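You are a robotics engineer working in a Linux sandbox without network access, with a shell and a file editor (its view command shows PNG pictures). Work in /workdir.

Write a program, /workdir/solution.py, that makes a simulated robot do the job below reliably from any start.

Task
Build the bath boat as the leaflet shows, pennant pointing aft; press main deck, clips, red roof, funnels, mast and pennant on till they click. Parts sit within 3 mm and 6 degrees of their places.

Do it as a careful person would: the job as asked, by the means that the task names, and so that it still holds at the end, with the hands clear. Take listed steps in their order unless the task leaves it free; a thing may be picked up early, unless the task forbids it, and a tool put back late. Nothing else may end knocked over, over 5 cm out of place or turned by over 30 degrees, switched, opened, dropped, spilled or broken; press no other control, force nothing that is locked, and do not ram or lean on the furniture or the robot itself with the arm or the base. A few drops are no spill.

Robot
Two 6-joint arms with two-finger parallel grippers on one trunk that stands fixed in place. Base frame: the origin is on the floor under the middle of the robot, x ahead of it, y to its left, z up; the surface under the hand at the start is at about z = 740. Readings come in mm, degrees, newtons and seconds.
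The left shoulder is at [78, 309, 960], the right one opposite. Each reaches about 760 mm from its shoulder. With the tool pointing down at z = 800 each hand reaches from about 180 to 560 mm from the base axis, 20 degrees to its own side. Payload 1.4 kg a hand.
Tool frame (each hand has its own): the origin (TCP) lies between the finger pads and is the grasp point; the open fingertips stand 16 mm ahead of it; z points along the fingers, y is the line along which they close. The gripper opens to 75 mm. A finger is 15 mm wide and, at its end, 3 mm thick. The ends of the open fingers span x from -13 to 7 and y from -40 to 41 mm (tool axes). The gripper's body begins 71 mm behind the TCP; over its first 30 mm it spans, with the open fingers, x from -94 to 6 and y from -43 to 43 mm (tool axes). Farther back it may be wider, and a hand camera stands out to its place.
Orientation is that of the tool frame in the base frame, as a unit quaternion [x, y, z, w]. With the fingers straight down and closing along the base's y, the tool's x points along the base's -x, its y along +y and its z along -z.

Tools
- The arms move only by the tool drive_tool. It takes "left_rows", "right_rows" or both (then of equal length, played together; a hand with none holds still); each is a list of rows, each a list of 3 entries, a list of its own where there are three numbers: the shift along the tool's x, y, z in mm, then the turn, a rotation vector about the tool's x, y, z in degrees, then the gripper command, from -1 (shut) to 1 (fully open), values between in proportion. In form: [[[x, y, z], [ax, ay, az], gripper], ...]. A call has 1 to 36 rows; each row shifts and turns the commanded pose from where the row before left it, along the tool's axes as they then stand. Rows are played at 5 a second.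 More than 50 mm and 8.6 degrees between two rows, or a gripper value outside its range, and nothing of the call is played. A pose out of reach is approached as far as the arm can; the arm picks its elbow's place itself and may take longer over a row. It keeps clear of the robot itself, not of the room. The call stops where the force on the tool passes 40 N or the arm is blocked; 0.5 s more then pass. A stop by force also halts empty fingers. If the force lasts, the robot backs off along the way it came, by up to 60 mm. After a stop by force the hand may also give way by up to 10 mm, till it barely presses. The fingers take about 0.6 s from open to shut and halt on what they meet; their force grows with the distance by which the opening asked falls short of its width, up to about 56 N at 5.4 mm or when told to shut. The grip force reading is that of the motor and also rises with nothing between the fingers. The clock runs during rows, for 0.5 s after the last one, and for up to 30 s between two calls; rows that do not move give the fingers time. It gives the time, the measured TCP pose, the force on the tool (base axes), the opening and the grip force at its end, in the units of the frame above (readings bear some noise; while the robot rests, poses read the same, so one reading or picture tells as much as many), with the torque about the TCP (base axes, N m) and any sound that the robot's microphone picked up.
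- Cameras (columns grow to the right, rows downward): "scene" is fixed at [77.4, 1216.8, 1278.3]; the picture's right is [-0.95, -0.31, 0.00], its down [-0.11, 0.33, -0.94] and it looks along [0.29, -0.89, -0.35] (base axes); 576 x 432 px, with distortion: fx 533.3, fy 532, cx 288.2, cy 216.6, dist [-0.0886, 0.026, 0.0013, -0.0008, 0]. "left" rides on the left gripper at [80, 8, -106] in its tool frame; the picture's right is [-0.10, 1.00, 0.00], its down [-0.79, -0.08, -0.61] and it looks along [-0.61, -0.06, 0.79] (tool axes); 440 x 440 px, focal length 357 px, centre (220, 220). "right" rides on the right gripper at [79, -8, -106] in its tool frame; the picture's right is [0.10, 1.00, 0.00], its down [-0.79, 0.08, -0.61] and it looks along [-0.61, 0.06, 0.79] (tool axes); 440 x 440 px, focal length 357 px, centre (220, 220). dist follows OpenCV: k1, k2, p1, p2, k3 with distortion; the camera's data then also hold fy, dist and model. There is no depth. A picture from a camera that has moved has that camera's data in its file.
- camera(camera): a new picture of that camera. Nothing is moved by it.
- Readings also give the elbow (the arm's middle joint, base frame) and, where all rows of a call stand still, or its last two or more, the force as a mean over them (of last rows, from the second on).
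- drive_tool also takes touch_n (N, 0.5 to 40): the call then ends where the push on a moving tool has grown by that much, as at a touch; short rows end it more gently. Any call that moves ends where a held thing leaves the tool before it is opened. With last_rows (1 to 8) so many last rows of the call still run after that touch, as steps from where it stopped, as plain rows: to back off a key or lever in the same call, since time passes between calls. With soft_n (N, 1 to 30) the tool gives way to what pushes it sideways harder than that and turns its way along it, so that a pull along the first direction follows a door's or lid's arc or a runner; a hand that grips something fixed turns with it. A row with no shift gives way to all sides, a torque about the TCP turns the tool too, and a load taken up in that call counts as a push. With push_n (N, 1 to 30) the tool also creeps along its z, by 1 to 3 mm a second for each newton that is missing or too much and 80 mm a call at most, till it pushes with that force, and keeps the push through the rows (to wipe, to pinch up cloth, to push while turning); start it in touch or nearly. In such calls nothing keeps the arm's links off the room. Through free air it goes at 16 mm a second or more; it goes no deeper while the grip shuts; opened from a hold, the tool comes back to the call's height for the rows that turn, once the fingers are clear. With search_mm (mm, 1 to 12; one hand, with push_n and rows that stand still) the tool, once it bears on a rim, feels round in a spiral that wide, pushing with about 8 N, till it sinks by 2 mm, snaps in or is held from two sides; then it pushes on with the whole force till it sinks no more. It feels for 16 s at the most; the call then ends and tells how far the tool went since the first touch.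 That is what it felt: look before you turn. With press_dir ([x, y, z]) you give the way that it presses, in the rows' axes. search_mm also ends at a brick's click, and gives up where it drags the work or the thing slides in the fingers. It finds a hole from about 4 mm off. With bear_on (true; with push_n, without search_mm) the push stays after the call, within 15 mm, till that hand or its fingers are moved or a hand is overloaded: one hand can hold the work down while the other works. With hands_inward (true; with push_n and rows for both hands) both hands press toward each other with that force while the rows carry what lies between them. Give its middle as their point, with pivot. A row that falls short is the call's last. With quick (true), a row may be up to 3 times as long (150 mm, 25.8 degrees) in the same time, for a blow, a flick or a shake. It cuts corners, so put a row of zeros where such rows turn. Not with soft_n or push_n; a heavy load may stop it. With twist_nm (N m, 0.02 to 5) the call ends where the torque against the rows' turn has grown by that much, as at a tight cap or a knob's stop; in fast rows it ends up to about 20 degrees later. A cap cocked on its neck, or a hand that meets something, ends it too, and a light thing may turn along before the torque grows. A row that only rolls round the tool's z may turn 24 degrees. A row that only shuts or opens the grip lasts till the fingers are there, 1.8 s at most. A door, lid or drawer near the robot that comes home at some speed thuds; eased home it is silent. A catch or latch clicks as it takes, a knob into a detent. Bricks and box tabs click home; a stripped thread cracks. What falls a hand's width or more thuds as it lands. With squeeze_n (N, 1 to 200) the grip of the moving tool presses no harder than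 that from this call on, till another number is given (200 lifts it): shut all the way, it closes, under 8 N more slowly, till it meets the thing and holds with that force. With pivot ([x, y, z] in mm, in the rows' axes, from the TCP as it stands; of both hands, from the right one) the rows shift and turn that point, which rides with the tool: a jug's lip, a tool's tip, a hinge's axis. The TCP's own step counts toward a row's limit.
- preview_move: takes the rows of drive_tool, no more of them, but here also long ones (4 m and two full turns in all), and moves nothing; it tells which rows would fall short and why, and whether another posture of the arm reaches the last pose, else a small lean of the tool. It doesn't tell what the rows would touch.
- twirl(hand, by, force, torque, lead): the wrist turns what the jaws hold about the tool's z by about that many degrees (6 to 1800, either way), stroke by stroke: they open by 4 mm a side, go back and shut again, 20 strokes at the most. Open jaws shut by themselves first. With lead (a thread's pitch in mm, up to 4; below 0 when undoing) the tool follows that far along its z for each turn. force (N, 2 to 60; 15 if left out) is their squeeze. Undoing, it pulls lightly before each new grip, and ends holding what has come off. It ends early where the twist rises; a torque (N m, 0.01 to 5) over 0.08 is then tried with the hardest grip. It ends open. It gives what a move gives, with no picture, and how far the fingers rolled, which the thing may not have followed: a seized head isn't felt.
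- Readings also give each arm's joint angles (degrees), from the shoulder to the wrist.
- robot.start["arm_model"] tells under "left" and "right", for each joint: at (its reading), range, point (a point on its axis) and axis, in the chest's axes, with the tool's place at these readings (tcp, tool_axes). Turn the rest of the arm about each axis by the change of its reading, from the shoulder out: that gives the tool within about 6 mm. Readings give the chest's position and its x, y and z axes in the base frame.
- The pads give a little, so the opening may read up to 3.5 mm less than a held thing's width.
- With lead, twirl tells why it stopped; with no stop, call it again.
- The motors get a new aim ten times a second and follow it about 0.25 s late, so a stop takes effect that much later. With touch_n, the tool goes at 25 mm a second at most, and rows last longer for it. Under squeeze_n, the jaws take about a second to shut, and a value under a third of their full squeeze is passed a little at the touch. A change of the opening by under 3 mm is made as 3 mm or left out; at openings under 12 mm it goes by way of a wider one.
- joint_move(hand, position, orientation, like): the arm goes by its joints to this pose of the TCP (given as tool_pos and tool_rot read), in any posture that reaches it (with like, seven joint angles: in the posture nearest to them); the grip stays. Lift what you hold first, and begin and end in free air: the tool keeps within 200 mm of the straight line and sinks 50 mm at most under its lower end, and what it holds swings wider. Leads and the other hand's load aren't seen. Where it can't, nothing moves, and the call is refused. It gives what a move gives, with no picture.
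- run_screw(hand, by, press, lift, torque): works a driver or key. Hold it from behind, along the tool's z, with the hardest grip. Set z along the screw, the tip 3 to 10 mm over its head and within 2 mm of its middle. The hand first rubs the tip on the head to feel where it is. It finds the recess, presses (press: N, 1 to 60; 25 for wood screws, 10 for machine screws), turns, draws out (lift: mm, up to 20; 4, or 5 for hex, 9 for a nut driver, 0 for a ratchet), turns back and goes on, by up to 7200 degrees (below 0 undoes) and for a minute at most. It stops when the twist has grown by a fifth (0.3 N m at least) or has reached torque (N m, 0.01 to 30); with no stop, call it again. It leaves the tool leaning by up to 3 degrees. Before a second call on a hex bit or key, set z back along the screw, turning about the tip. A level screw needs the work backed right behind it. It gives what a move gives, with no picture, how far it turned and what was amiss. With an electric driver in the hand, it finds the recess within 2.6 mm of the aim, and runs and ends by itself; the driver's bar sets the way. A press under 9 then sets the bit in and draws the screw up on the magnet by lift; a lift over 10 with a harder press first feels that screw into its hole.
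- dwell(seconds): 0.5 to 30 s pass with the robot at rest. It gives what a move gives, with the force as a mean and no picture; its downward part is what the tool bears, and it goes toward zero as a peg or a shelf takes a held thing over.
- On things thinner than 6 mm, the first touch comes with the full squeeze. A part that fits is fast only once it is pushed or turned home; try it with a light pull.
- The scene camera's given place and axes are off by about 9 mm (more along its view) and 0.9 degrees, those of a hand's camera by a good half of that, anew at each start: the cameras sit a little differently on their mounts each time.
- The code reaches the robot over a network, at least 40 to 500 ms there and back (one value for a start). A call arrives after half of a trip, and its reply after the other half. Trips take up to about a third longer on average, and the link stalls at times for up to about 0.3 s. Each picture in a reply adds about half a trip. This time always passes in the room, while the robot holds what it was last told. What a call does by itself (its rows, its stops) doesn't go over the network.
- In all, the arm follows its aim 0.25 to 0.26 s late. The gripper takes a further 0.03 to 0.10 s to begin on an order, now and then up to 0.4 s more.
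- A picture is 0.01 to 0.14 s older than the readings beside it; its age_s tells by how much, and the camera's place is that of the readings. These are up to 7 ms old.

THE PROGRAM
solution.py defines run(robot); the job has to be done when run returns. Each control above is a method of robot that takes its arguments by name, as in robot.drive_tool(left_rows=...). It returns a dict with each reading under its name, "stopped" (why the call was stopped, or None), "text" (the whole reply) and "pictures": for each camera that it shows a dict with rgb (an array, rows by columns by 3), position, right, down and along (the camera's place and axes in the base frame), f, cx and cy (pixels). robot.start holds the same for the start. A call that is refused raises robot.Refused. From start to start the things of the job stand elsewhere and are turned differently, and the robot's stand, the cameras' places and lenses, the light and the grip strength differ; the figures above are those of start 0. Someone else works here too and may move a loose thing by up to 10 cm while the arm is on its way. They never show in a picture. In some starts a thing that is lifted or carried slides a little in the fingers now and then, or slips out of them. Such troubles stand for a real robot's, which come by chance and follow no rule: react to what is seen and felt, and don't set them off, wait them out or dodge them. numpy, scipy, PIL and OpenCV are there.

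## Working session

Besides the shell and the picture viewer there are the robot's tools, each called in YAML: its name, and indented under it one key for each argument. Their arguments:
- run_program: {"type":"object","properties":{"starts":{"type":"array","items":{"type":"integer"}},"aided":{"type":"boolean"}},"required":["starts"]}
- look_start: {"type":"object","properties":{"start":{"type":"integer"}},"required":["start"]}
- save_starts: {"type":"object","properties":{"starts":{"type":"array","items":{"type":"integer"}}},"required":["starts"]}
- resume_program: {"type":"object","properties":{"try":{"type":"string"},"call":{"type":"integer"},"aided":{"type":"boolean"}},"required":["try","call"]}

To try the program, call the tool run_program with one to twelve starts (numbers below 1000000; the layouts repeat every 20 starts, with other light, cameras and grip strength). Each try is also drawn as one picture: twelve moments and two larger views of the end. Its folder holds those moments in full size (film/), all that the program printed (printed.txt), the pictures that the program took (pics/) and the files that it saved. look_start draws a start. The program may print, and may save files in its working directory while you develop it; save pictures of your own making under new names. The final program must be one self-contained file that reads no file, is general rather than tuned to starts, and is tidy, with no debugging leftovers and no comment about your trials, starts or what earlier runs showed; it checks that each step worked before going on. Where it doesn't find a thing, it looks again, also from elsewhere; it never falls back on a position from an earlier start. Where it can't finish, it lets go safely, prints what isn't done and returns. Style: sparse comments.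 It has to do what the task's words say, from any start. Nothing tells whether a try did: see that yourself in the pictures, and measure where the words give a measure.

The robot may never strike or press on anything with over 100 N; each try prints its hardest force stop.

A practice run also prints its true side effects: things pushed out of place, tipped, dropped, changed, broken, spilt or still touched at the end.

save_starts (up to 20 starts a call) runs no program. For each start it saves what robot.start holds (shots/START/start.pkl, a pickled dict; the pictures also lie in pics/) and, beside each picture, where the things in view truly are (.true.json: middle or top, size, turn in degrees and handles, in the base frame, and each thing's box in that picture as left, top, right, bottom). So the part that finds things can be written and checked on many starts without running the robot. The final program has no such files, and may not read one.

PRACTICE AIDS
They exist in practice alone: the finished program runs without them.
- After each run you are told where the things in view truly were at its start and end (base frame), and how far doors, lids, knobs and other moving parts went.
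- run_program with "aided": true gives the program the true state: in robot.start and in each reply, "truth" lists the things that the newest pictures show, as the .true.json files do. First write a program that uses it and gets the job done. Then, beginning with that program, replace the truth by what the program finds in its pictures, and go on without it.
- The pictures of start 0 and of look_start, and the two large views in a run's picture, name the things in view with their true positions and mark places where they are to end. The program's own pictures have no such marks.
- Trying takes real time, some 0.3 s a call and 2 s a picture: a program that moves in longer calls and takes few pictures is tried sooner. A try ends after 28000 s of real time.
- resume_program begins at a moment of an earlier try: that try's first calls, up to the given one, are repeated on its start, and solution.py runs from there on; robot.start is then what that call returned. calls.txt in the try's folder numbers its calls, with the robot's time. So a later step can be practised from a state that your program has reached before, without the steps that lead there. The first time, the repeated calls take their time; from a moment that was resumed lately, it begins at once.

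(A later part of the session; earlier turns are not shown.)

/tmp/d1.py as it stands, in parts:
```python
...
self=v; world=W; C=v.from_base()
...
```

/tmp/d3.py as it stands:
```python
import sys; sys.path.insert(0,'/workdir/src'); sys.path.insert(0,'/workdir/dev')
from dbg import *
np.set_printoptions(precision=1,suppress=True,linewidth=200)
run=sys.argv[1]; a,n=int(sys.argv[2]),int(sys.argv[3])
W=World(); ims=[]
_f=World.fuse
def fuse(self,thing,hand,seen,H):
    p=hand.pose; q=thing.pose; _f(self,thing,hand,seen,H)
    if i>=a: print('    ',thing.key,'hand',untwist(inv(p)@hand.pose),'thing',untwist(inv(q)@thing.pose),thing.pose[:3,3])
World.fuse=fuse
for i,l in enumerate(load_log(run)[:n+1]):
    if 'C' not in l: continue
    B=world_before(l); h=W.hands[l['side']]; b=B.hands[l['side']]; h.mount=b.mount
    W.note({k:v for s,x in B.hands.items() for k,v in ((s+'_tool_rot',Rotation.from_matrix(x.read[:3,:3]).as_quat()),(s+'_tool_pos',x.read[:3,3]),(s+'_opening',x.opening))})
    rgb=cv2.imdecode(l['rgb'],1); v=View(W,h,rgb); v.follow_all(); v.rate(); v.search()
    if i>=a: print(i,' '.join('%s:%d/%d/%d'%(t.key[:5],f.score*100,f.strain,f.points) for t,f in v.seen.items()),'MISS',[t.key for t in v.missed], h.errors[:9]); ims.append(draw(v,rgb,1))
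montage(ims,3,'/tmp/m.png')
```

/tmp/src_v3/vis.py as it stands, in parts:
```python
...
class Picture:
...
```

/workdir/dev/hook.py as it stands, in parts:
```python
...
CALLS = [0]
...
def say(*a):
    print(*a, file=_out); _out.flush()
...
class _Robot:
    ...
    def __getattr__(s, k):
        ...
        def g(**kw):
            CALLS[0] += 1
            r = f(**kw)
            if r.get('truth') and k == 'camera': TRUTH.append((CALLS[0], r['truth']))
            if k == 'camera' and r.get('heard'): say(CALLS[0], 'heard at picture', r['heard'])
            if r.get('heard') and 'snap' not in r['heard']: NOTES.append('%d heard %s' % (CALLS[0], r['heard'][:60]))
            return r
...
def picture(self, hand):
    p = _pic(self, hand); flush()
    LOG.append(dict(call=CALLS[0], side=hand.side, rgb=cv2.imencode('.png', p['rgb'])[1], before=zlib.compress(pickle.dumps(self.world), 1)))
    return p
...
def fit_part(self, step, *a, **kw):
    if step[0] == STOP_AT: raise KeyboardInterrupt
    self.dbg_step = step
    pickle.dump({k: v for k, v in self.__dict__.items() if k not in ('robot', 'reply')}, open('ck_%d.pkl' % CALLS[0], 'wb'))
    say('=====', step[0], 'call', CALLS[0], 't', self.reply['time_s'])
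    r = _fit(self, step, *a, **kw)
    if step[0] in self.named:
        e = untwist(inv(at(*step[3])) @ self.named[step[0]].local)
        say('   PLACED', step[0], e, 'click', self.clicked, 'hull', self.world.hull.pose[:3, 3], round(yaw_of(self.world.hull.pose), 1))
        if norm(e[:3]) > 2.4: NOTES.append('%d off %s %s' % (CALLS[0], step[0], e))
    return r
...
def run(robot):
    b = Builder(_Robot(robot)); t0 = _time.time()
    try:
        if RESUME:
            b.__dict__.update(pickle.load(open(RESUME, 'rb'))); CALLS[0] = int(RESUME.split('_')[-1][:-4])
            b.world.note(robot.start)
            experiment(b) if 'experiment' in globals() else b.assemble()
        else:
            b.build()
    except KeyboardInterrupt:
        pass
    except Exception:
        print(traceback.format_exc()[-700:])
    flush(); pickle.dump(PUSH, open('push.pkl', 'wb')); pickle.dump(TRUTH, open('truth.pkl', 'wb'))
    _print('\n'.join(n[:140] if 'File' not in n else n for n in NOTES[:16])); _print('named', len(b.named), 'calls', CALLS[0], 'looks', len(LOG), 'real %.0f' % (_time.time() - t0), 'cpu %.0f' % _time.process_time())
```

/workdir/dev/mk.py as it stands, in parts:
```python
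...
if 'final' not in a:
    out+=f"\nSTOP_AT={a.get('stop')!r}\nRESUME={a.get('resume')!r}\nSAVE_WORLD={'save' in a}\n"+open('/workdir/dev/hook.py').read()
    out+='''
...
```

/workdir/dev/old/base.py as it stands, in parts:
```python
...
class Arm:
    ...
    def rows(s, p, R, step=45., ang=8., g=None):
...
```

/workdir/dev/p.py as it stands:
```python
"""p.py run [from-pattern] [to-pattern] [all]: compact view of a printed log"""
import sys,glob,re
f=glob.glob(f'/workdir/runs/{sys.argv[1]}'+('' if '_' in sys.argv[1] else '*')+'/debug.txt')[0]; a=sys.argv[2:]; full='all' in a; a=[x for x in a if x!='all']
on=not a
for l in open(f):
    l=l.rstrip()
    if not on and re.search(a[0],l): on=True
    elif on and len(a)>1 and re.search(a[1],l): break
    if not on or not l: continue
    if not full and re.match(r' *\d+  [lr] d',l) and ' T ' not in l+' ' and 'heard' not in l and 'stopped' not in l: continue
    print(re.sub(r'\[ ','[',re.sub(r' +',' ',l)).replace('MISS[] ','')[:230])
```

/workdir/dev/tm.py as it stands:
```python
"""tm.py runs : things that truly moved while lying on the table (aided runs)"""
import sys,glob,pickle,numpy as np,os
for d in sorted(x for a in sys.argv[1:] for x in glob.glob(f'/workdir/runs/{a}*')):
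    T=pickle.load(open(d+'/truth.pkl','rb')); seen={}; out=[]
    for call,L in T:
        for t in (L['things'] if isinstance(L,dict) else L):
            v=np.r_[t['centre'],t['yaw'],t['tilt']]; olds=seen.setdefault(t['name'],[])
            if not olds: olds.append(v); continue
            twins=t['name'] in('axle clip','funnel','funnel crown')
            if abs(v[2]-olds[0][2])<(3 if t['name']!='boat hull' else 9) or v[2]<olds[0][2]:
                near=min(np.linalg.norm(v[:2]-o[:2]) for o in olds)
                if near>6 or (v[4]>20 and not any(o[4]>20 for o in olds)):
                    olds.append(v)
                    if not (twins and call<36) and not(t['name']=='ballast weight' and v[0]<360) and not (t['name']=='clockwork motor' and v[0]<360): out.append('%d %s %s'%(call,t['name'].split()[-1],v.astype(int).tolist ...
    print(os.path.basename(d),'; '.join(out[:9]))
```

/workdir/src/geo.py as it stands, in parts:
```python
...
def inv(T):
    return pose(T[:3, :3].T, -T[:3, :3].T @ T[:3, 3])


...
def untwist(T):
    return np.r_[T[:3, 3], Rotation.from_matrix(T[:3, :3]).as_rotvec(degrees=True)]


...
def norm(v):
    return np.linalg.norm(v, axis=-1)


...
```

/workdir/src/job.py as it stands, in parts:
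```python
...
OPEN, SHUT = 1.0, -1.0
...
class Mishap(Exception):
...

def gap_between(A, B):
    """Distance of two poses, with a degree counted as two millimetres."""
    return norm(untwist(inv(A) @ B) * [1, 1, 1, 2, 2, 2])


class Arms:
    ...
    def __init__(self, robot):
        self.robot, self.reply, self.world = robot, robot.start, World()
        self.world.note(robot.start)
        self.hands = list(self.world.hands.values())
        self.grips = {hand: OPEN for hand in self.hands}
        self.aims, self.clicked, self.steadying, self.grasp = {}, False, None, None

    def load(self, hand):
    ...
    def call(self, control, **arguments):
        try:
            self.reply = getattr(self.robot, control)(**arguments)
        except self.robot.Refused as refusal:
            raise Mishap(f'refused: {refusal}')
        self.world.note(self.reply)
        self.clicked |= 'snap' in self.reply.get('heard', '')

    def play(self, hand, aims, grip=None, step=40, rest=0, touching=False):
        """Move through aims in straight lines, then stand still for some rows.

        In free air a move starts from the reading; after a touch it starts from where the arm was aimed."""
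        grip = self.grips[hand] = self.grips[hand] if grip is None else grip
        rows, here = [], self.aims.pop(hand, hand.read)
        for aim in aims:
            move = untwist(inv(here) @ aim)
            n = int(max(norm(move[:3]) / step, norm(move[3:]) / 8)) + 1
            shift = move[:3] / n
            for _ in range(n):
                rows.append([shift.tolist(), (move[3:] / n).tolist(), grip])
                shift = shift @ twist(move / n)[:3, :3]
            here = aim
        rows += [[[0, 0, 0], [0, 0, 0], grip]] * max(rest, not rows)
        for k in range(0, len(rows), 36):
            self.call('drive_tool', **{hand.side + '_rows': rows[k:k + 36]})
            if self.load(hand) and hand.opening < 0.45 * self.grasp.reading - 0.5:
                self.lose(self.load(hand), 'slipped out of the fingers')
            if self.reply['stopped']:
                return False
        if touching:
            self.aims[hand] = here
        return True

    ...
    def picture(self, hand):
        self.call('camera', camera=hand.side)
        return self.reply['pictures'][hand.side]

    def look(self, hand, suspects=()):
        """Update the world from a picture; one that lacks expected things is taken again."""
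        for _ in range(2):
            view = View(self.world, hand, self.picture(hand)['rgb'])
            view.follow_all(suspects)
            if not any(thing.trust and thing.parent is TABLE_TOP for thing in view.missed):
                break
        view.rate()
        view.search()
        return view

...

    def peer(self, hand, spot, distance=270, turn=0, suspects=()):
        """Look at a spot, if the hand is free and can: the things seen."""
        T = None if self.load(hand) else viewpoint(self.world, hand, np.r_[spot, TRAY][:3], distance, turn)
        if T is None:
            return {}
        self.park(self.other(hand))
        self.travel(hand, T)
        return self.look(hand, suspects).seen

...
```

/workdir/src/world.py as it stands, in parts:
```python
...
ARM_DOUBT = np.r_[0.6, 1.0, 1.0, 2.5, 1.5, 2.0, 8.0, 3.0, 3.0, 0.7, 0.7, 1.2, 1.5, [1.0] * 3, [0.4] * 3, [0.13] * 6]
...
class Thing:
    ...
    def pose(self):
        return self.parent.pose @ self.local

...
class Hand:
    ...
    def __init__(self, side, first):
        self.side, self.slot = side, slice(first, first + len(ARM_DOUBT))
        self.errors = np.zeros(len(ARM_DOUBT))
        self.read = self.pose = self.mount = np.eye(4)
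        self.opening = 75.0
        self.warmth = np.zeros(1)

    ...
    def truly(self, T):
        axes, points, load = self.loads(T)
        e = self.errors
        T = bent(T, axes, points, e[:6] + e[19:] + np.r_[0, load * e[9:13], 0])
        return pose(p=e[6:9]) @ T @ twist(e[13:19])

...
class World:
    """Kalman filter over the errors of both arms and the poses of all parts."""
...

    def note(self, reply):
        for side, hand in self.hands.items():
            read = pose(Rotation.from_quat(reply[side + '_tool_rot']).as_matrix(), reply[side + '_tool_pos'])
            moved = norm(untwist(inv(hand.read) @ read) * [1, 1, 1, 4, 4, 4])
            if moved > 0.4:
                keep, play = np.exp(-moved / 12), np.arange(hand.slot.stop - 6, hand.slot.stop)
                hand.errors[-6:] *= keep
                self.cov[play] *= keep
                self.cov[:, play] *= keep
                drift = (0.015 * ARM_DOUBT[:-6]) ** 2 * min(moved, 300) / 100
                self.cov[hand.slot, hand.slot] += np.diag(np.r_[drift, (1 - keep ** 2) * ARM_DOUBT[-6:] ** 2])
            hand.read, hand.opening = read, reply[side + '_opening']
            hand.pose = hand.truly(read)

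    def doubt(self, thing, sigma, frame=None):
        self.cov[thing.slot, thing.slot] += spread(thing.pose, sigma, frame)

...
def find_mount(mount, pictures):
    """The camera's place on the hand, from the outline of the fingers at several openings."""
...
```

run_program:
  starts: [0,2,4,6]
  aided: true

```text
start 0: the program ran to its end; ended at 3 s after 3 calls; force stops 0; side effects: none; picture: runs/021_start0/film.png
truly, at the start (base frame, mm): boat hull middle [522.0, 53.0, 762.0], turned -91.0 degrees; ballast weight middle [423.0, 450.0, 755.0], turned -90.0 degrees; clockwork motor middle [423.0, 365.0, 757.0], turned -90.0 degrees; paddle wheel middle [450.0, 272.0, 775.0], turned -90.0 degrees; saloon cabin middle [500.0, 450.0, 760.0], turned -90.0 degrees; sun deck middle [645.0, -170.0, 757.0], turned -90.0 degrees; wheelhouse middle [645.0, -265.0, 758.0], turned -90.0 degrees; life ring middle [570.0, -340.0, 749.0], turned -90.0 degrees; funnel crown middle [495.0, -150.0, 752.0], turned -90.0 degrees; funnel crown middle [495.0, -210.0, 752.0], turned -90.0 degrees; blue sailor middle [423.0, -330.0, 767.0], turned -90.0 degrees; green sailor middle [423.0, -160.0, 767.0], turned -90.0 degrees; orange sailor middle [423.0, -245.0, 767.0], turned -90.0 degrees; boat deck middle [627.0, 363.0, 755.0], turned -90.0 degrees; axle clip middle [530.0, 385.0, 756.0], turned -90.0 degrees; axle clip middle [530.0, 325.0, 756.0], turned -90.0 degrees
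truly, at the end (base frame, mm): boat hull middle [522.0, 53.0, 762.0], turned -91.0 degrees; ballast weight middle [423.0, 450.0, 755.0], turned -90.0 degrees; clockwork motor middle [423.0, 365.0, 757.0], turned -90.0 degrees; paddle wheel middle [450.0, 272.0, 775.0], turned -90.0 degrees; saloon cabin middle [500.0, 450.0, 760.0], turned -90.0 degrees; sun deck middle [645.0, -170.0, 757.0], turned -90.0 degrees; wheelhouse middle [645.0, -265.0, 758.0], turned -90.0 degrees; life ring middle [570.0, -340.0, 749.0], turned -90.0 degrees; funnel crown middle [495.0, -210.0, 752.0], turned -90.0 degrees; blue sailor middle [423.0, -330.0, 767.0], turned -90.0 degrees; orange sailor middle [423.0, -245.0, 767.0], turned -90.0 degrees; boat deck middle [627.0, 363.0, 755.0], turned -90.0 degrees; axle clip middle [530.0, 385.0, 756.0], turned -90.0 degrees; axle clip middle [530.0, 325.0, 756.0], turned -90.0 degrees; wheelhouse roof middle [645.0, -340.0, 751.0], turned -90.0 degrees; funnel middle [570.0, -150.0, 778.0], turned -90.0 degrees
3 
    ~~~~~~^^^^^^^^^^^^
  File "solution.py", line 1296, in calibrate
    shots.append((self.picture(hand), hand.opening))
                  ~~~~~~~~~~~~^^^^^^
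  File "solution.py", line 1632, in picture
    p = _pic(self, hand); flush()
  File "solution.py", line 1277, in picture
    self.call('camera', camera=hand.side)
    ~~~~~~~~~^^^^^^^^^^^^^^^^^^^^^^^^^^^^
  File "solution.py", line 1196, in call
    self.world.note(self.reply)
    ~~~~~~~~~~~~~~~^^^^^^^^^^^^
  File "solution.py", line 670, in note
    read = pose(Rotation.from_quat(reply[side + '_tool_rot']).as_matrix(), reply[side + '_tool_pos'])
                                   ~~~~~^^^^^^^^^^^^^^^^^^^^
KeyError: 'left_tool_rot'

named 1 calls 3 looks 0 real 2 cpu 0

start 2: the program ran to its end; ended at 4 s after 3 calls; force stops 0; side effects: none; picture: runs/021_start2/film.png
truly, at the start (base frame, mm): boat hull middle [567.0, 56.0, 762.0], turned -96.0 degrees; ballast weight middle [423.0, 450.0, 755.0], turned -90.0 degrees; clockwork motor middle [423.0, 365.0, 757.0], turned -90.0 degrees; paddle wheel middle [450.0, 272.0, 775.0], turned -90.0 degrees; saloon cabin middle [500.0, 450.0, 760.0], turned -90.0 degrees; sun deck middle [645.0, -170.0, 757.0], turned -90.0 degrees; wheelhouse middle [645.0, -265.0, 758.0], turned -90.0 degrees; life ring middle [570.0, -340.0, 749.0], turned -90.0 degrees; funnel crown middle [495.0, -150.0, 752.0], turned -90.0 degrees; funnel crown middle [495.0, -210.0, 752.0], turned -90.0 degrees; green sailor middle [423.0, -160.0, 767.0], turned -90.0 degrees; orange sailor middle [423.0, -245.0, 767.0], turned -90.0 degrees; boat deck middle [627.0, 363.0, 755.0], turned -90.0 degrees; axle clip middle [530.0, 385.0, 756.0], turned -90.0 degrees; axle clip middle [530.0, 325.0, 756.0], turned -90.0 degrees; wheelhouse roof middle [645.0, -340.0, 751.0], turned -90.0 degrees
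truly, at the end (base frame, mm): boat hull middle [567.0, 56.0, 762.0], turned -96.0 degrees; ballast weight middle [423.0, 450.0, 755.0], turned -90.0 degrees; clockwork motor middle [423.0, 365.0, 757.0], turned -90.0 degrees; paddle wheel middle [450.0, 272.0, 775.0], turned -90.0 degrees; saloon cabin middle [500.0, 450.0, 760.0], turned -90.0 degrees; sun deck middle [645.0, -170.0, 757.0], turned -90.0 degrees; wheelhouse middle [645.0, -265.0, 758.0], turned -90.0 degrees; life ring middle [570.0, -340.0, 749.0], turned -90.0 degrees; funnel crown middle [495.0, -150.0, 752.0], turned -90.0 degrees; funnel crown middle [495.0, -210.0, 752.0], turned -90.0 degrees; orange sailor middle [423.0, -245.0, 767.0], turned -90.0 degrees; boat deck middle [627.0, 363.0, 755.0], turned -90.0 degrees; axle clip middle [530.0, 385.0, 756.0], turned -90.0 degrees; axle clip middle [530.0, 325.0, 756.0], turned -90.0 degrees; wheelhouse roof middle [645.0, -340.0, 751.0], turned -90.0 degrees; funnel middle [570.0, -210.0, 778.0], turned -90.0 degrees
3 
    ~~~~~~^^^^^^^^^^^^
  File "solution.py", line 1296, in calibrate
    shots.append((self.picture(hand), hand.opening))
                  ~~~~~~~~~~~~^^^^^^
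  File "solution.py", line 1632, in picture
    p = _pic(self, hand); flush()
  File "solution.py", line 1277, in picture
    self.call('camera', camera=hand.side)
    ~~~~~~~~~^^^^^^^^^^^^^^^^^^^^^^^^^^^^
  File "solution.py", line 1196, in call
    self.world.note(self.reply)
    ~~~~~~~~~~~~~~~^^^^^^^^^^^^
  File "solution.py", line 670, in note
    read = pose(Rotation.from_quat(reply[side + '_tool_rot']).as_matrix(), reply[side + '_tool_pos'])
                                   ~~~~~^^^^^^^^^^^^^^^^^^^^
KeyError: 'left_tool_rot'

named 1 calls 3 looks 0 real 2 cpu 0

start 4: the program ran to its end; ended at 4 s after 3 calls; force stops 0; side effects: none; picture: runs/021_start4/film.png
truly, at the start (base frame, mm): boat hull middle [525.0, 50.0, 762.0], turned -91.0 degrees; ballast weight middle [423.0, 450.0, 755.0], turned -90.0 degrees; clockwork motor middle [423.0, 365.0, 757.0], turned -90.0 degrees; paddle wheel middle [450.0, 272.0, 775.0], turned -90.0 degrees; saloon cabin middle [500.0, 450.0, 760.0], turned -90.0 degrees; sun deck middle [645.0, -170.0, 757.0], turned -90.0 degrees; wheelhouse middle [645.0, -265.0, 758.0], turned -90.0 degrees; life ring middle [570.0, -340.0, 749.0], turned -90.0 degrees; funnel crown middle [495.0, -150.0, 752.0], turned -90.0 degrees; funnel crown middle [495.0, -210.0, 752.0], turned -90.0 degrees; blue sailor middle [423.0, -330.0, 767.0], turned -90.0 degrees; green sailor middle [423.0, -160.0, 767.0], turned -90.0 degrees; orange sailor middle [423.0, -245.0, 767.0], turned -90.0 degrees; boat deck middle [627.0, 363.0, 755.0], turned -90.0 degrees; axle clip middle [530.0, 385.0, 756.0], turned -90.0 degrees; axle clip middle [530.0, 325.0, 756.0], turned -90.0 degrees
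truly, at the end (base frame, mm): boat hull middle [525.0, 50.0, 762.0], turned -91.0 degrees; ballast weight middle [423.0, 450.0, 755.0], turned -90.0 degrees; clockwork motor middle [423.0, 365.0, 757.0], turned -90.0 degrees; paddle wheel middle [450.0, 272.0, 775.0], turned -90.0 degrees; saloon cabin middle [500.0, 450.0, 760.0], turned -90.0 degrees; sun deck middle [645.0, -170.0, 757.0], turned -90.0 degrees; wheelhouse middle [645.0, -265.0, 758.0], turned -90.0 degrees; life ring middle [570.0, -340.0, 749.0], turned -90.0 degrees; funnel crown middle [495.0, -150.0, 752.0], turned -90.0 degrees; funnel crown middle [495.0, -210.0, 752.0], turned -90.0 degrees; blue sailor middle [423.0, -330.0, 767.0], turned -90.0 degrees; green sailor middle [423.0, -160.0, 767.0], turned -90.0 degrees; orange sailor middle [423.0, -245.0, 767.0], turned -90.0 degrees; boat deck middle [627.0, 363.0, 755.0], turned -90.0 degrees; axle clip middle [530.0, 385.0, 756.0], turned -90.0 degrees; wheelhouse roof middle [645.0, -340.0, 751.0], turned -90.0 degrees
3 
    ~~~~~~^^^^^^^^^^^^
  File "solution.py", line 1296, in calibrate
    shots.append((self.picture(hand), hand.opening))
                  ~~~~~~~~~~~~^^^^^^
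  File "solution.py", line 1632, in picture
    p = _pic(self, hand); flush()
  File "solution.py", line 1277, in picture
    self.call('camera', camera=hand.side)
    ~~~~~~~~~^^^^^^^^^^^^^^^^^^^^^^^^^^^^
  File "solution.py", line 1196, in call
    self.world.note(self.reply)
    ~~~~~~~~~~~~~~~^^^^^^^^^^^^
  File "solution.py", line 670, in note
    read = pose(Rotation.from_quat(reply[side + '_tool_rot']).as_matrix(), reply[side + '_tool_pos'])
                                   ~~~~~^^^^^^^^^^^^^^^^^^^^
KeyError: 'left_tool_rot'

named 1 calls 3 looks 0 real 2 cpu 0

start 6: the program ran to its end; ended at 4 s after 3 calls; force stops 0; side effects: none; picture: runs/021_start6/film.png
truly, at the start (base frame, mm): boat hull middle [512.0, 48.0, 762.0], turned -91.0 degrees; clockwork motor middle [429.0, 361.0, 757.0], turned -89.0 degrees; paddle wheel middle [457.0, 269.0, 775.0], turned -89.0 degrees; saloon cabin middle [505.0, 447.0, 760.0], turned -89.0 degrees; sun deck middle [658.0, -171.0, 757.0], turned -89.0 degrees; wheelhouse middle [659.0, -266.0, 758.0], turned -89.0 degrees; life ring middle [585.0, -342.0, 749.0], turned -89.0 degrees; funnel crown middle [508.0, -153.0, 752.0], turned -89.0 degrees; funnel crown middle [509.0, -213.0, 752.0], turned -89.0 degrees; blue sailor middle [438.0, -334.0, 767.0], turned -89.0 degrees; green sailor middle [436.0, -164.0, 767.0], turned -89.0 degrees; orange sailor middle [437.0, -249.0, 767.0], turned -89.0 degrees; boat deck middle [633.0, 362.0, 755.0], turned -89.0 degrees; axle clip middle [536.0, 382.0, 756.0], turned -89.0 degrees; axle clip middle [537.0, 322.0, 756.0], turned -89.0 degrees; wheelhouse roof middle [660.0, -341.0, 751.0], turned -89.0 degrees
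truly, at the end (base frame, mm): boat hull middle [512.0, 48.0, 762.0], turned -91.0 degrees; ballast weight middle [428.0, 446.0, 755.0], turned -89.0 degrees; clockwork motor middle [429.0, 361.0, 757.0], turned -89.0 degrees; paddle wheel middle [457.0, 269.0, 775.0], turned -89.0 degrees; saloon cabin middle [505.0, 447.0, 760.0], turned -89.0 degrees; sun deck middle [658.0, -171.0, 757.0], turned -89.0 degrees; wheelhouse middle [659.0, -266.0, 758.0], turned -89.0 degrees; life ring middle [585.0, -342.0, 749.0], turned -89.0 degrees; funnel crown middle [508.0, -153.0, 752.0], turned -89.0 degrees; funnel crown middle [509.0, -213.0, 752.0], turned -89.0 degrees; blue sailor middle [438.0, -334.0, 767.0], turned -89.0 degrees; green sailor middle [436.0, -164.0, 767.0], turned -89.0 degrees; orange sailor middle [437.0, -249.0, 767.0], turned -89.0 degrees; boat deck middle [633.0, 362.0, 755.0], turned -89.0 degrees; axle clip middle [536.0, 382.0, 756.0], turned -89.0 degrees; axle clip middle [537.0, 322.0, 756.0], turned -89.0 degrees
3 
    ~~~~~~^^^^^^^^^^^^
  File "solution.py", line 1296, in calibrate
    shots.append((self.picture(hand), hand.opening))
                  ~~~~~~~~~~~~^^^^^^
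  File "solution.py", line 1632, in picture
    p = _pic(self, hand); flush()
  File "solution.py", line 1277, in picture
    self.call('camera', camera=hand.side)
    ~~~~~~~~~^^^^^^^^^^^^^^^^^^^^^^^^^^^^
  File "solution.py", line 1196, in call
    self.world.note(self.reply)
    ~~~~~~~~~~~~~~~^^^^^^^^^^^^
  File "solution.py", line 670, in note
    read = pose(Rotation.from_quat(reply[side + '_tool_rot']).as_matrix(), reply[side + '_tool_pos'])
                                   ~~~~~^^^^^^^^^^^^^^^^^^^^
KeyError: 'left_tool_rot'

named 1 calls 3 looks 0 real 2 cpu 0
```

```bash
cd /workdir; python3 - <<'EOF'
p='src/world.py'; s=open(p).read()
a=s.index("    def note(self, reply):"); b=s.index("    def doubt(self")
s=s[:a]+'''    def note(self, hand, read):
        """Take a new reading; the farther the arm went, the less is known of its play."""
        moved = norm(untwist(inv(hand.read) @ read) * [1, 1, 1, 4, 4, 4])
        if moved > 0.4:
            keep, play = np.exp(-moved / 12), np.arange(hand.slot.stop - 6, hand.slot.stop)
            hand.errors[-6:] *= keep
            self.cov[play] *= keep
            self.cov[:, play] *= keep
            drift = (0.015 * ARM_DOUBT[:-6]) ** 2 * min(moved, 300) / 100
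            self.cov[hand.slot, hand.slot] += np.diag(np.r_[drift, (1 - keep ** 2) * ARM_DOUBT[-6:] ** 2])
        hand.read, hand.pose = read, hand.truly(read)

'''+s[b:]
s=s.replace("self.read = self.pose = self.mount = np.eye(4)","self.read = self.pose = self.mount = self.given_mount = np.eye(4)")
open(p,'w').write(s)
p='src/job.py'; s=open(p).read()
s=s.replace('''        self.robot, self.reply, self.world = robot, robot.start, World()
        self.world.note(robot.start)
        self.hands = list(self.world.hands.values())
        self.grips = {hand: OPEN for hand in self.hands}
        self.aims, self.clicked, self.steadying, self.grasp = {}, False, None, None
''','''        self.robot, self.world = robot, World()
        self.hands = list(self.world.hands.values())
        self.grips = {hand: OPEN for hand in self.hands}
        self.aims, self.clicked, self.steadying, self.grasp = {}, False, None, None
        self.note(robot.start)
        for hand in self.hands:
            hand.mount = hand.given_mount = inv(hand.read) @ camera_pose(robot.start['pictures'][hand.side])

    def note(self, reply):
        self.reply = reply
        for hand in self.hands:
            R = Rotation.from_quat(reply[hand.side + '_tool_rot']).as_matrix()
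            self.world.note(hand, pose(R, reply[hand.side + '_tool_pos']))
            hand.opening = reply[hand.side + '_opening']
''')
s=s.replace('''            self.reply = getattr(self.robot, control)(**arguments)
        except self.robot.Refused as refusal:
            raise Mishap(f'refused: {refusal}')
        self.world.note(self.reply)
        self.clicked |= 'snap' in self.reply.get('heard', '')
''','''            reply = getattr(self.robot, control)(**arguments)
        except self.robot.Refused as refusal:
            raise Mishap(f'refused: {refusal}')
        self.clicked |= 'snap' in reply.get('heard', '')
        return reply
''')
s=s.replace("self.call('drive_tool', **{hand.side + '_rows': rows[k:k + 36]})","self.note(self.call('drive_tool', **{hand.side + '_rows': rows[k:k + 36]}))")
s=s.replace('''        self.call('camera', camera=hand.side)
        return self.reply['pictures'][hand.side]
''','''        picture = self.call('camera', camera=hand.side)['pictures'][hand.side]
        self.world.note(hand, camera_pose(picture) @ inv(hand.given_mount))
        return picture['rgb']
''')
s=s.replace("self.picture(hand)['rgb']","self.picture(hand)")
a=s.index("            shots.append((self.picture"); b=s.index("    def peer(")
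s=s[:a]+'''            shots.append((Picture(self.picture(hand)), hand.opening))
        hand.mount, score = find_mount(hand.given_mount, shots)
        return score

'''+s[b:]
s=s.replace('''def gap_between(A, B):''','''def camera_pose(picture):
    axes = np.c_[picture['right'], picture['down'], picture['along']]
    return pose(Rotation.from_matrix(axes).as_matrix(), picture['position'])


def gap_between(A, B):''')
open(p,'w').write(s)
p='dev/hook.py'; s=open(p).read()
s=s.replace("cv2.imencode('.png', p['rgb'])","cv2.imencode('.png', p)").replace("b.world.note(robot.start)\n","b.note(robot.start if 'left_tool_rot' in robot.start else b.reply)\n").replace("if k not in ('robot', 'reply')}","if k != 'robot' and k != 'reply'} | {'reply': {k: v for k, v in self.reply.items() if k != 'pictures'}}")
s=s.replace("            if k == 'camera' and r.get('heard')","            if CALLS[0] == 3: say(list(r))\n            if k == 'camera' and r.get('heard')")
open(p,'w').write(s)
for p in ('dev/t8.py','/tmp/d3.py','/tmp/d1.py'):
    import re
    s=open(p).read(); s=re.sub(r"W\.note\(\{k:v for s,x.*\}\)","W.note(h,b.read); h.opening=b.opening",s); open(p,'w').write(s)
EOF
python3 dev/mk.py
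```

```text
(no output)
```

run_program:
  starts: [2]
  aided: true

```text
start 2: the program ran to its end; ended at 831 s after 755 calls; force stops 8, the hardest at 45 N; side effects: none; picture: runs/022_start2/film.png
truly, at the start (base frame, mm): boat hull middle [567.0, 56.0, 762.0], turned -96.0 degrees; ballast weight middle [423.0, 450.0, 755.0], turned -90.0 degrees; clockwork motor middle [423.0, 365.0, 757.0], turned -90.0 degrees; paddle wheel middle [450.0, 272.0, 775.0], turned -90.0 degrees; saloon cabin middle [500.0, 450.0, 760.0], turned -90.0 degrees; sun deck middle [645.0, -170.0, 757.0], turned -90.0 degrees; wheelhouse middle [645.0, -265.0, 758.0], turned -90.0 degrees; life ring middle [570.0, -340.0, 749.0], turned -90.0 degrees; funnel crown middle [495.0, -150.0, 752.0], turned -90.0 degrees; funnel crown middle [495.0, -210.0, 752.0], turned -90.0 degrees; green sailor middle [423.0, -160.0, 767.0], turned -90.0 degrees; orange sailor middle [423.0, -245.0, 767.0], turned -90.0 degrees; boat deck middle [627.0, 363.0, 755.0], turned -90.0 degrees; axle clip middle [530.0, 385.0, 756.0], turned -90.0 degrees; axle clip middle [530.0, 325.0, 756.0], turned -90.0 degrees; wheelhouse roof middle [645.0, -340.0, 751.0], turned -90.0 degrees
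truly, at the end (base frame, mm): boat hull middle [369.0, 48.0, 762.0], turned -85.0 degrees; paddle wheel middle [355.0, 174.0, 770.0], turned -85.0 degrees; saloon cabin middle [500.0, 450.0, 760.0], turned -90.0 degrees; sun deck middle [645.0, -170.0, 757.0], turned -90.0 degrees; wheelhouse middle [645.0, -265.0, 758.0], turned -90.0 degrees; life ring middle [570.0, -340.0, 749.0], turned -90.0 degrees; funnel crown middle [495.0, -150.0, 752.0], turned -90.0 degrees; funnel crown middle [495.0, -210.0, 752.0], turned -90.0 degrees; blue sailor middle [423.0, -330.0, 767.0], turned -90.0 degrees; green sailor middle [423.0, -160.0, 767.0], turned -90.0 degrees; orange sailor middle [423.0, -245.0, 767.0], turned -90.0 degrees; boat deck middle [370.0, 27.0, 785.0], turned -85.0 degrees; axle clip middle [528.0, 383.0, 756.0], turned -89.0 degrees; wheelhouse roof middle [645.0, -340.0, 751.0], turned -90.0 degrees; funnel middle [570.0, -150.0, 778.0], turned -90.0 degrees; funnel middle [570.0, -210.0, 778.0], turned -90.0 degrees
52 moved ['ballast 2[-5.2 -7.6  0.2]']
55 moved ['clip 6[ 11.7   0.2   0.1]']
63 moved ['cabin 7[ 8.1  1.7  0.1]']
80 moved ['cabin 7[-14.7  -9.    0.4]']
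281 Trouble: the starboard clip does not go in
371 Trouble: the starboard clip does not go in
395 stop stopped in row 1 (left hand): the force on the tool passed its limit a
396 stop stopped in row 6 (left hand): the force on the tool passed its limit a
400 stop stopped in row 1 (left hand): the force on the tool passed its limit a
403 stop stopped in row 1 (left hand): the force on the tool passed its limit a
403 Trouble: the left hand is held up
440 stop stopped in row 5 (left hand): the force on the tool passed its limit a
484 Trouble: the starboard clip does not go in
579 Trouble: the starboard clip does not go in
665 Trouble: the starboard clip does not go in
694 stop stopped in row 5 (left hand): the force on the tool passed its limit a
named 6 calls 755 looks 150 real 1107 cpu 100
```

```bash
cd /workdir; python3 dev/p.py 022_start2 'grasp hull' '===== port clip' | cut -c1-200; python3 dev/tm.py 022
```

```text
 grasp hull 0 left yaw -5 pitch 20 spin 0 at [-98.6 0. 33. ] gap 26.4 cost 2.3 thing [565.2 55.2 740.1] -95.2 tilt 1 0.0s
 39 LOOK#18 l hull:81 deck:55 1.3s
 42 LOOK#19 l hull:78 deck:47 1.3s
 46 l d[-0.1 0.3 -0.4] e F[1 0 0] o22.3 T
 49 LOOK#20 l hull:71 wheel:65 2.6s
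 grasp motor 1 left yaw 0 pitch 5 spin 0 at [0. 0. 10.] gap 2.3 cost 3.7 thing [421.5 366.8 744.8] -89.7 tilt 0 0.1s
 52 LOOK#22+ l deck:80 wheel:78 motor:85 clip:69 clip:80 balla:85 MOVED['ballast 2[-5.2 -7.6 0.2]'] 3.1s
 55 LOOK#23 l wheel:60 motor:74 balla:78 clip:78 clip:73 MOVED['clip 6[11.7 0.2 0.1]'] 1.7s
 63 LOOK#25+ l motor:79 deck:90 wheel:68 balla:87 clip:82 clip:73 cabin:54 slip[0.3 -0.1 0.2 0.1 1.7 0.3] MOVED['cabin 7[8.1 1.7 0.1]'] 1.3s
 65 LOOK#26 l motor:69 hull:73 0.8s
 67 LOOK#27 l motor:65 hull:74 rel [0.2 1.1 29.4 0.8 -0.3 0.3] 0.7s
 69 LOOK#28 l motor:70 hull:72 rel [-1.6 1. 10.3 0.2 0.2 0. ] 0.6s
 71 l d[1.1 -0.1 -8.5] e[1. 0.2 0.2] F[-1 1 1] o47.0 T rel [0.2 0.7 1.2 0.1 0. -0. ]
 72 l d[-0.4 -0.3 -1.6] e[0.7 -0.4 2.6] F[0 0 6] o47.0 T rel [0.5 0.3 -0.4 0.1 0. -0. ]
 73 LOOK#29 l motor:71 hull:68 rel [-0.2 0.9 -0.2 0. 0.1 0.2] 0.7s
 74 l d[-0.1 -0.3 0.6] e[1.2 0.1 1. ] F[2 -2 2] o47.0 T rel [0.1 0.8 0.4 0.2 -0. 0.2]
 75 l d[-0.3 -0.2 -0.3] e F[1 -1 1] o62.1 T
 78 LOOK#30 l hull:71 motor:76 own[-0. -0.1 -0.5 -0.8 -0.1 -0.1] 0.6s
 PLACED motor [-0. -0.1 -0.5 -0.8 -0.1 -0.1] click False hull [365. 45. 741.2] -89.5
===== ballast call 78 t 109.3
 grasp ballast 2 left yaw 0 pitch 5 spin 0 at [0. 0. 10.] gap 2.4 cost 3.9 thing [421. 453. 745.1] -90.2 tilt 1 0.1s
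 80 LOOK#31 l deck:79 balla:80 cabin:95 clip:76 MOVED['cabin 7[-14.7 -9. 0.4]'] 1.0s
 83 LOOK#32 l cabin:94 balla:80 clip:76 0.3s
 87 LOOK#33 l balla:84 deck:81 cabin:95 clip:79 slip[-0.6 0.1 -0.6 -0.1 -0.8 0. ] 0.3s
 89 LOOK#34 l balla:87 hull:65 motor:63 crown:91 1.4s
 91 LOOK#35 l balla:87 hull:73 crown:91 MISS['motor 1'] rel [-1.1 2.3 27.7 0.6 0.3 0.3] 0.5s
 93 LOOK#36 l balla:88 hull:77 rel [-0.9 1.1 11.5 0.3 0.1 0.2] 0.5s
 95 l d[0.2 -0.4 -8. ] e[0.5 0.1 0.6] F[-2 2 0] o61.5 T rel [0.6 0.1 1.8 0.2 -0.2 0.2]
 96 l d[0.3 0.4 -1.1] e[0.5 0.2 3.6] F[-1 1 6] o61.5 T rel [0.2 0.3 0.7 0.1 -0.2 0.2]
 97 LOOK#37 l balla:91 hull:73 rel [0.8 -0.2 1. -0.4 -0. 0. ] 0.6s
 98 l d[0.2 0.4 0.4] e[0.4 0.1 1.9] F[-2 1 4] o61.5 T rel [0.4 0. 1.4 -0.3 -0.1 0.1]
 99 l d[0. 0.2 0. ] e F[-1 1 2] o75.1 T
 102 LOOK#38 l hull:68 balla:95 motor:64 crown:90 own[0.7 -0.4 0.1 0.2 0. 0.4] 0.4s
 PLACED ballast [0.7 -0.4 0.1 0.2 0. 0.4] click False hull [364. 45.7 741.1] -89.1
===== deck call 102 t 138.8
 grasp deck 3 left yaw 0 pitch 25 spin 0 at [-32. 0. 8.] gap 6.3 cost 5.4 thing [627.3 366.4 744.8] -89.8 tilt 0 0.0s
 104 LOOK#39 l deck:83 0.3s
 107 LOOK#40 l deck:79 0.4s
 115 LOOK#41 l deck:74 slip[0.8 -0.1 -0.2 0.1 -0.2 0.2] 0.3s
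 117 LOOK#42 l deck:74 hull:65 balla:88 sun:40 funne:81 rel [-1.4 -4. 40.7 -0.5 0.6 -0.4] 1.2s
 119 LOOK#43 l deck:74 hull:70 sun:76 funne:90 rel [-0.2 0.7 15.4 0.1 -0.2 0.1] 0.5s
 122 l d[0.4 -0.3 -8.7] e[-0. -0.4 -0.6] F[0 -1 0] o67.3 T rel [0.3 0.8 2.6 0.1 -0.2 0.4]
 123 l d[0.3 0. -2.5] e[0.6 -0.3 3. ] F[-1 0 12] o67.3 T rel [0.2 1. 0. 0.2 0. 0.3]
 124 LOOK#44 l deck:70 hull:78 funne:89 rel [0.4 0.3 0.7 -0. 0. 0.1] 0.7s
 125 l d[-1.1 0.7 -1.9] e[13. -12.5 7.6] F[-1 0 13] o67.3 T rel [-0.4 -0.9 -1.4 -0.3 0.1 0.1] {'heard': 'snap'}
 126 l d[1.9 -1.3 1.6] e[1.1 -0.9 1.1] F[-2 3 4] o67.3 T rel [0.9 1.1 0.4 0.1 0. 0.2]
 127 l d[0.4 -0. -0.1] e F[0 0 4] o75.1 T
 130 LOOK#45 l hull:86 deck:77 sun:85 funne:91 own[0.8 -0.1 -0.1 -0.4 0.1 0.1] 0.8s
 PLACED deck [0.8 -0.1 -0.1 -0.4 0.1 0.1] click True hull [366.3 43.3 741.4] -89.3
===== wheel call 130 t 173.6
 grasp wheel 4 left yaw 2 pitch 10 spin 0 at [0. 0. 10.] gap 15.9 cost 1.4 thing [448.7 274.5 774.2] -89.5 tilt 14 0.0s
 132 LOOK#46 l hull:76 wheel:78 clip:40 clip:62 0.6s
 135 LOOK#47 l hull:89 wheel:76 clip:61 clip:52 0.6s
 139 LOOK#48 l wheel:80 hull:76 clip:81 clip:56 1.0s
 141 LOOK#49 l wheel:79 hull:75 deck:76 clip:60 rel [0.1 -0.7 58.5 -0.5 -0.5 -0.7] 0.9s
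 143 LOOK#50 l wheel:73 hull:78 deck:74 clip:63 rel [-0.8 2.7 39.5 0.5 -0.1 0.6] 0.9s
 145 LOOK#51 l wheel:74 hull:75 deck:74 clip:64 rel [1. 0.1 21.6 0.3 0.1 0.1] 1.0s
 150 l d[-0. -0.7 -8.3] e[0.1 -0.4 -0.2] F[-1 0 1] o1.7 T rel [0.8 -0.2 10.7 0.2 0.2 0.2]
 151 l d[-0.3 0.3 -11.6] e[-0.3 -0.2 2.2] F[0 0 10] o1.7 T rel [0.4 -0.6 -0.9 0.3 0.3 0.2]
 152 LOOK#52 l wheel:79 hull:69 deck:70 clip:64 rel [0.6 0. 0. 0.5 0.1 -0. ] 0.9s
 153 l d[0.3 0.9 0.6] e[0.6 0.5 1.1] F[2 -2 5] o1.7 T rel [-0.3 0.4 0.7 0.5 0. 0.2]
 154 l d[-0.6 0.4 -0.5] e F[1 -1 3] o16.2 T
 157 LOOK#53 l hull:73 deck:78 wheel:76 clip:79 own[-0.4 -0.2 -0.1 0.1 -7.7 -0. ] 0.7s
 PLACED wheel [-0.4 -0.2 -0.1 0.1 -7.7 -0. ] click False hull [367.1 44. 740.8] -89.3
022_start2 49 hull [367, 47, 762, -90, 0]; 73 motor [367, 101, 758, -90, 2]; 97 weight [367, 14, 756, -89, 2]; 152 wheel [368, 172, 770, -90, 90]; 365 wheel [362, 173, 770, -88, 90]; 746 wheel [355, 174, 770, -85, 90]
```

```bash
cd /workdir; python3 dev/p.py 022_start2 '===== port clip' '!!!!! 281' | cut -c1-200 | head -70; head -5 runs/022_start2/debug.txt | cut -c1-200
```

```text
===== port clip call 157 t 205.2
 grasp clip 5 left yaw 0 pitch 10 spin 0 at [0. 3.5 10. ] gap 1.3 cost 5.7 thing [529.1 326.4 746.7] -89.9 tilt 0 0.3s
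 159 LOOK#54 l cabin:91 clip:56 clip:79 0.4s
 162 LOOK#55 l clip:59 clip:80 0.6s
 165 LOOK#56 l clip:91 cabin:87 clip:42 slip[-0. -0. -0.1 0. -1.1 -0.1] 0.5s
 167 LOOK#57 r hull:65 deck:77 green:74 0.5s
 169 r d[-1.9 0.2 -11.2] e[-1.5 -0.4 7.5] F[0 0 18] o0.0 T
 171 LOOK#58 l clip:77 hull:75 deck:71 wheel:86 rel [0.2 -0.8 41.6 -0.1 0.1 -0.6] 0.6s
 173 LOOK#59 l clip:80 hull:72 deck:69 wheel:82 rel [0.3 0.5 13.5 0.3 -0.1 0.1] 0.6s
 177 l d[0.6 -0.8 -6.8] e[0.5 -1. 1.3] F[0 0 1] o24.6 T rel [0.8 0.7 2.1 0.2 -0. 0.2]
 178 l d[-0.2 -0.2 -1.7] e[0.3 -1.1 3.4] F[1 0 9] o24.6 T rel [0.9 0.5 0.4 0.2 -0. 0.2]
 179 LOOK#60 l clip:95 hull:69 deck:67 wheel:87 rel [0.4 1.7 0.6 0.5 -0. 0.1] 0.6s
 180 l d[-0.8 0.1 0.1] e[5.5 -2.9 5.4] F[2 0 9] o24.6 T rel [0.3 0.9 0.7 0.5 -0.1 0.2]
 181 l d[-0.2 0.5 -0.9] e[7.4 -3.3 6.4] F[0 0 13] o24.6 T rel [-0.1 0.6 -0.3 0.5 -0.1 0.2]
 182 l d[-0.3 0.4 -0.4] e[9.1 -3.8 7.9] F[2 -1 17] o24.6 T rel [-0.5 0.4 -0.6 0.6 -0.2 0.2]
 183 l d[-0.2 0.2 -0.7] e[11. -4.6 8.9] F[0 0 18] o24.6 T rel [-0.8 -0.1 -1.4 0.1 0.2 0.2]
 184 l d[-0.3 0.5 -0.5] e[12.7 -5. 10.2] F[0 0 22] o24.6 T rel [-1.2 -0.3 -1.9 0.4 0.1 0.3]
 185 l d[-2. -0.5 -1. ] e[12.8 -6.4 11. ] F[0 0 24] o24.6 T rel [-0.9 -2.5 -2.8 0. 0.3 0.1]
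 186 l d[-0.3 0.5 -1.3] e[14.6 -6.8 11.3] F[0 0 24] o24.6 T rel [-1.4 -3. -4.1 -0.3 0.3 0.2] {'heard': 'snap'}
 187 l d[3.8 -1.3 3.7] e[0.9 -0.4 0.1] F[-5 2 3] o24.6 T rel [0.1 1.1 -0.5 0.3 0.1 0.2]
 188 l d[0.5 0.9 -0.2] e F[0 0 2] o39.7 T
 191 LOOK#61 l hull:75 deck:73 wheel:85 clip:90 own[0.1 0.3 0.5 -0.1 0. -0.1] 0.7s
 PLACED port clip [0.1 0.3 0.5 -0.1 0. -0.1] click True hull [366.6 43.6 741.1] -89.4
===== starboard clip call 191 t 247.9
 grasp clip 6 left yaw 1 pitch 10 spin 0 at [0. 0. 10.] gap 0.8 cost 5.4 thing [528. 386.9 747.2] -89.3 tilt 0 0.1s
 195 LOOK#62 l cabin:85 clip:85 0.4s
 198 LOOK#63 l cabin:83 clip:84 0.2s
 202 LOOK#64 l clip:90 cabin:86 slip[-0.2 -0. -0.2 0.1 -0.9 -0.2] 0.2s
 204 LOOK#65 r hull:67 deck:78 green:76 0.5s
 206 r d[-1. -0.2 -10.2] e[-0.3 -0.5 7.5] F[0 0 15] o0.0 T
 208 LOOK#66 l clip:86 hull:86 deck:80 wheel:82 clip:83 rel [-0.5 -2.8 44.3 -0.2 -0.4 -0.6] 0.4s
 210 LOOK#67 l clip:75 hull:83 deck:77 wheel:81 clip:87 rel [0.4 2.3 12. 0.6 -0.1 0.2] 0.4s
 216 l d[-0.9 1.1 -2.7] e[-0.9 1.1 5.3] F[-2 1 28] o24.9 T rel [-1.2 -0.5 6.5 0.2 0.5 0.2]
 218 LOOK#68 l clip:79 hull:82 deck:76 wheel:74 clip:87 rel [-1.3 1.8 9.8 0.5 -0. 0.3] 0.5s
 224 l d[-2.7 1.4 -3.6] e[-2.6 1.6 4.9] F[-1 2 28] o24.9 T rel [-1.3 -2.4 6. 0.3 0.4 -0.1]
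 226 LOOK#69 l clip:75 hull:81 deck:75 wheel:77 clip:85 rel [-0.9 1.6 10.1 0.5 0.3 0.1] 0.5s
 231 l d[-3.9 0.9 -5.5] e[-3.6 1.3 3.2] F[-1 2 28] o24.9 T rel [-1.8 -3.8 4.3 -0.1 0.6 -0.1]
 233 LOOK#70 l clip:77 hull:83 deck:76 wheel:74 clip:92 rel [-0.7 1.5 9.8 1.1 -0. -0.1] 0.5s
 239 l d[-4. 1. -4.9] e[-3.7 1.1 3.3] F[1 2 29] o24.9 T rel [-0.9 -4.2 4.4 -1.4 0.8 -0.1]
 241 LOOK#71 l clip:75 hull:84 deck:76 wheel:59 clip:89 rel [-0. 0.8 9.7 -0. 0.2 -0.1] 0.6s
 247 l d[-4.1 1.3 -5.3] e[-3.8 1.6 3.3] F[1 2 31] o24.9 T rel [-1.1 -5.1 4.3 -0.2 0.1 0.1]
 249 LOOK#72 l clip:82 hull:83 deck:77 wheel:55 clip:88 rel [0.2 0.5 9.8 0.7 -0.2 -0.1] 0.5s
 255 l d[-4. 1.4 -5. ] e[-3.6 1.6 3.1] F[0 1 34] o24.9 T rel [-2. -4.6 4.2 -1.3 -0.2 0.1]
 257 LOOK#73 l clip:75 hull:85 deck:72 wheel:54 clip:87 rel [0.1 0.4 9.8 -0. -0.4 -0. ] 0.4s
 262 l d[-4.2 1.9 -5.1] e[-3.9 1.9 3.3] F[0 2 33] o24.9 T rel [-1.4 -4.7 4.3 -0.8 0.5 -0.2]
 264 LOOK#74 l clip:80 hull:85 deck:77 wheel:60 clip:88 rel [0.4 0.6 9.7 0.1 0.2 -0.4] 0.4s
 270 l d[-4.3 1.2 -5.7] e[-4.1 1.3 2.8] F[1 1 36] o24.9 T rel [-2.1 -4.6 3.8 -0.3 -0.3 -0.1]
 275 LOOK#75 l clip:95 cabin:88 0.2s
 279 l d[-0.8 -0.9 -15. ] e[-0.5 -1.1 1.4] F[3 1 3] o24.9 T
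 280 l d[-0.4 -0.9 -1.5] e F[1 0 1] o38.9 T
   1  l d[  39.8  216.1 -122.4] e[-0.7  0.4 -0.3] F[ 0  0  2] o75.1    
   2  l d[-0.3  0.1 -0.4] e F[ 1  0  0] o0.0    
['stopped', 'text', 'taken', 'truth', 'pictures']
   4  l d[-0.2  0.2  0.2] e F[ 0  0  0] o38.0    
   6  l d[ 0.  -0.2  0.1] e F[ 0  0  0] o75.1    
```

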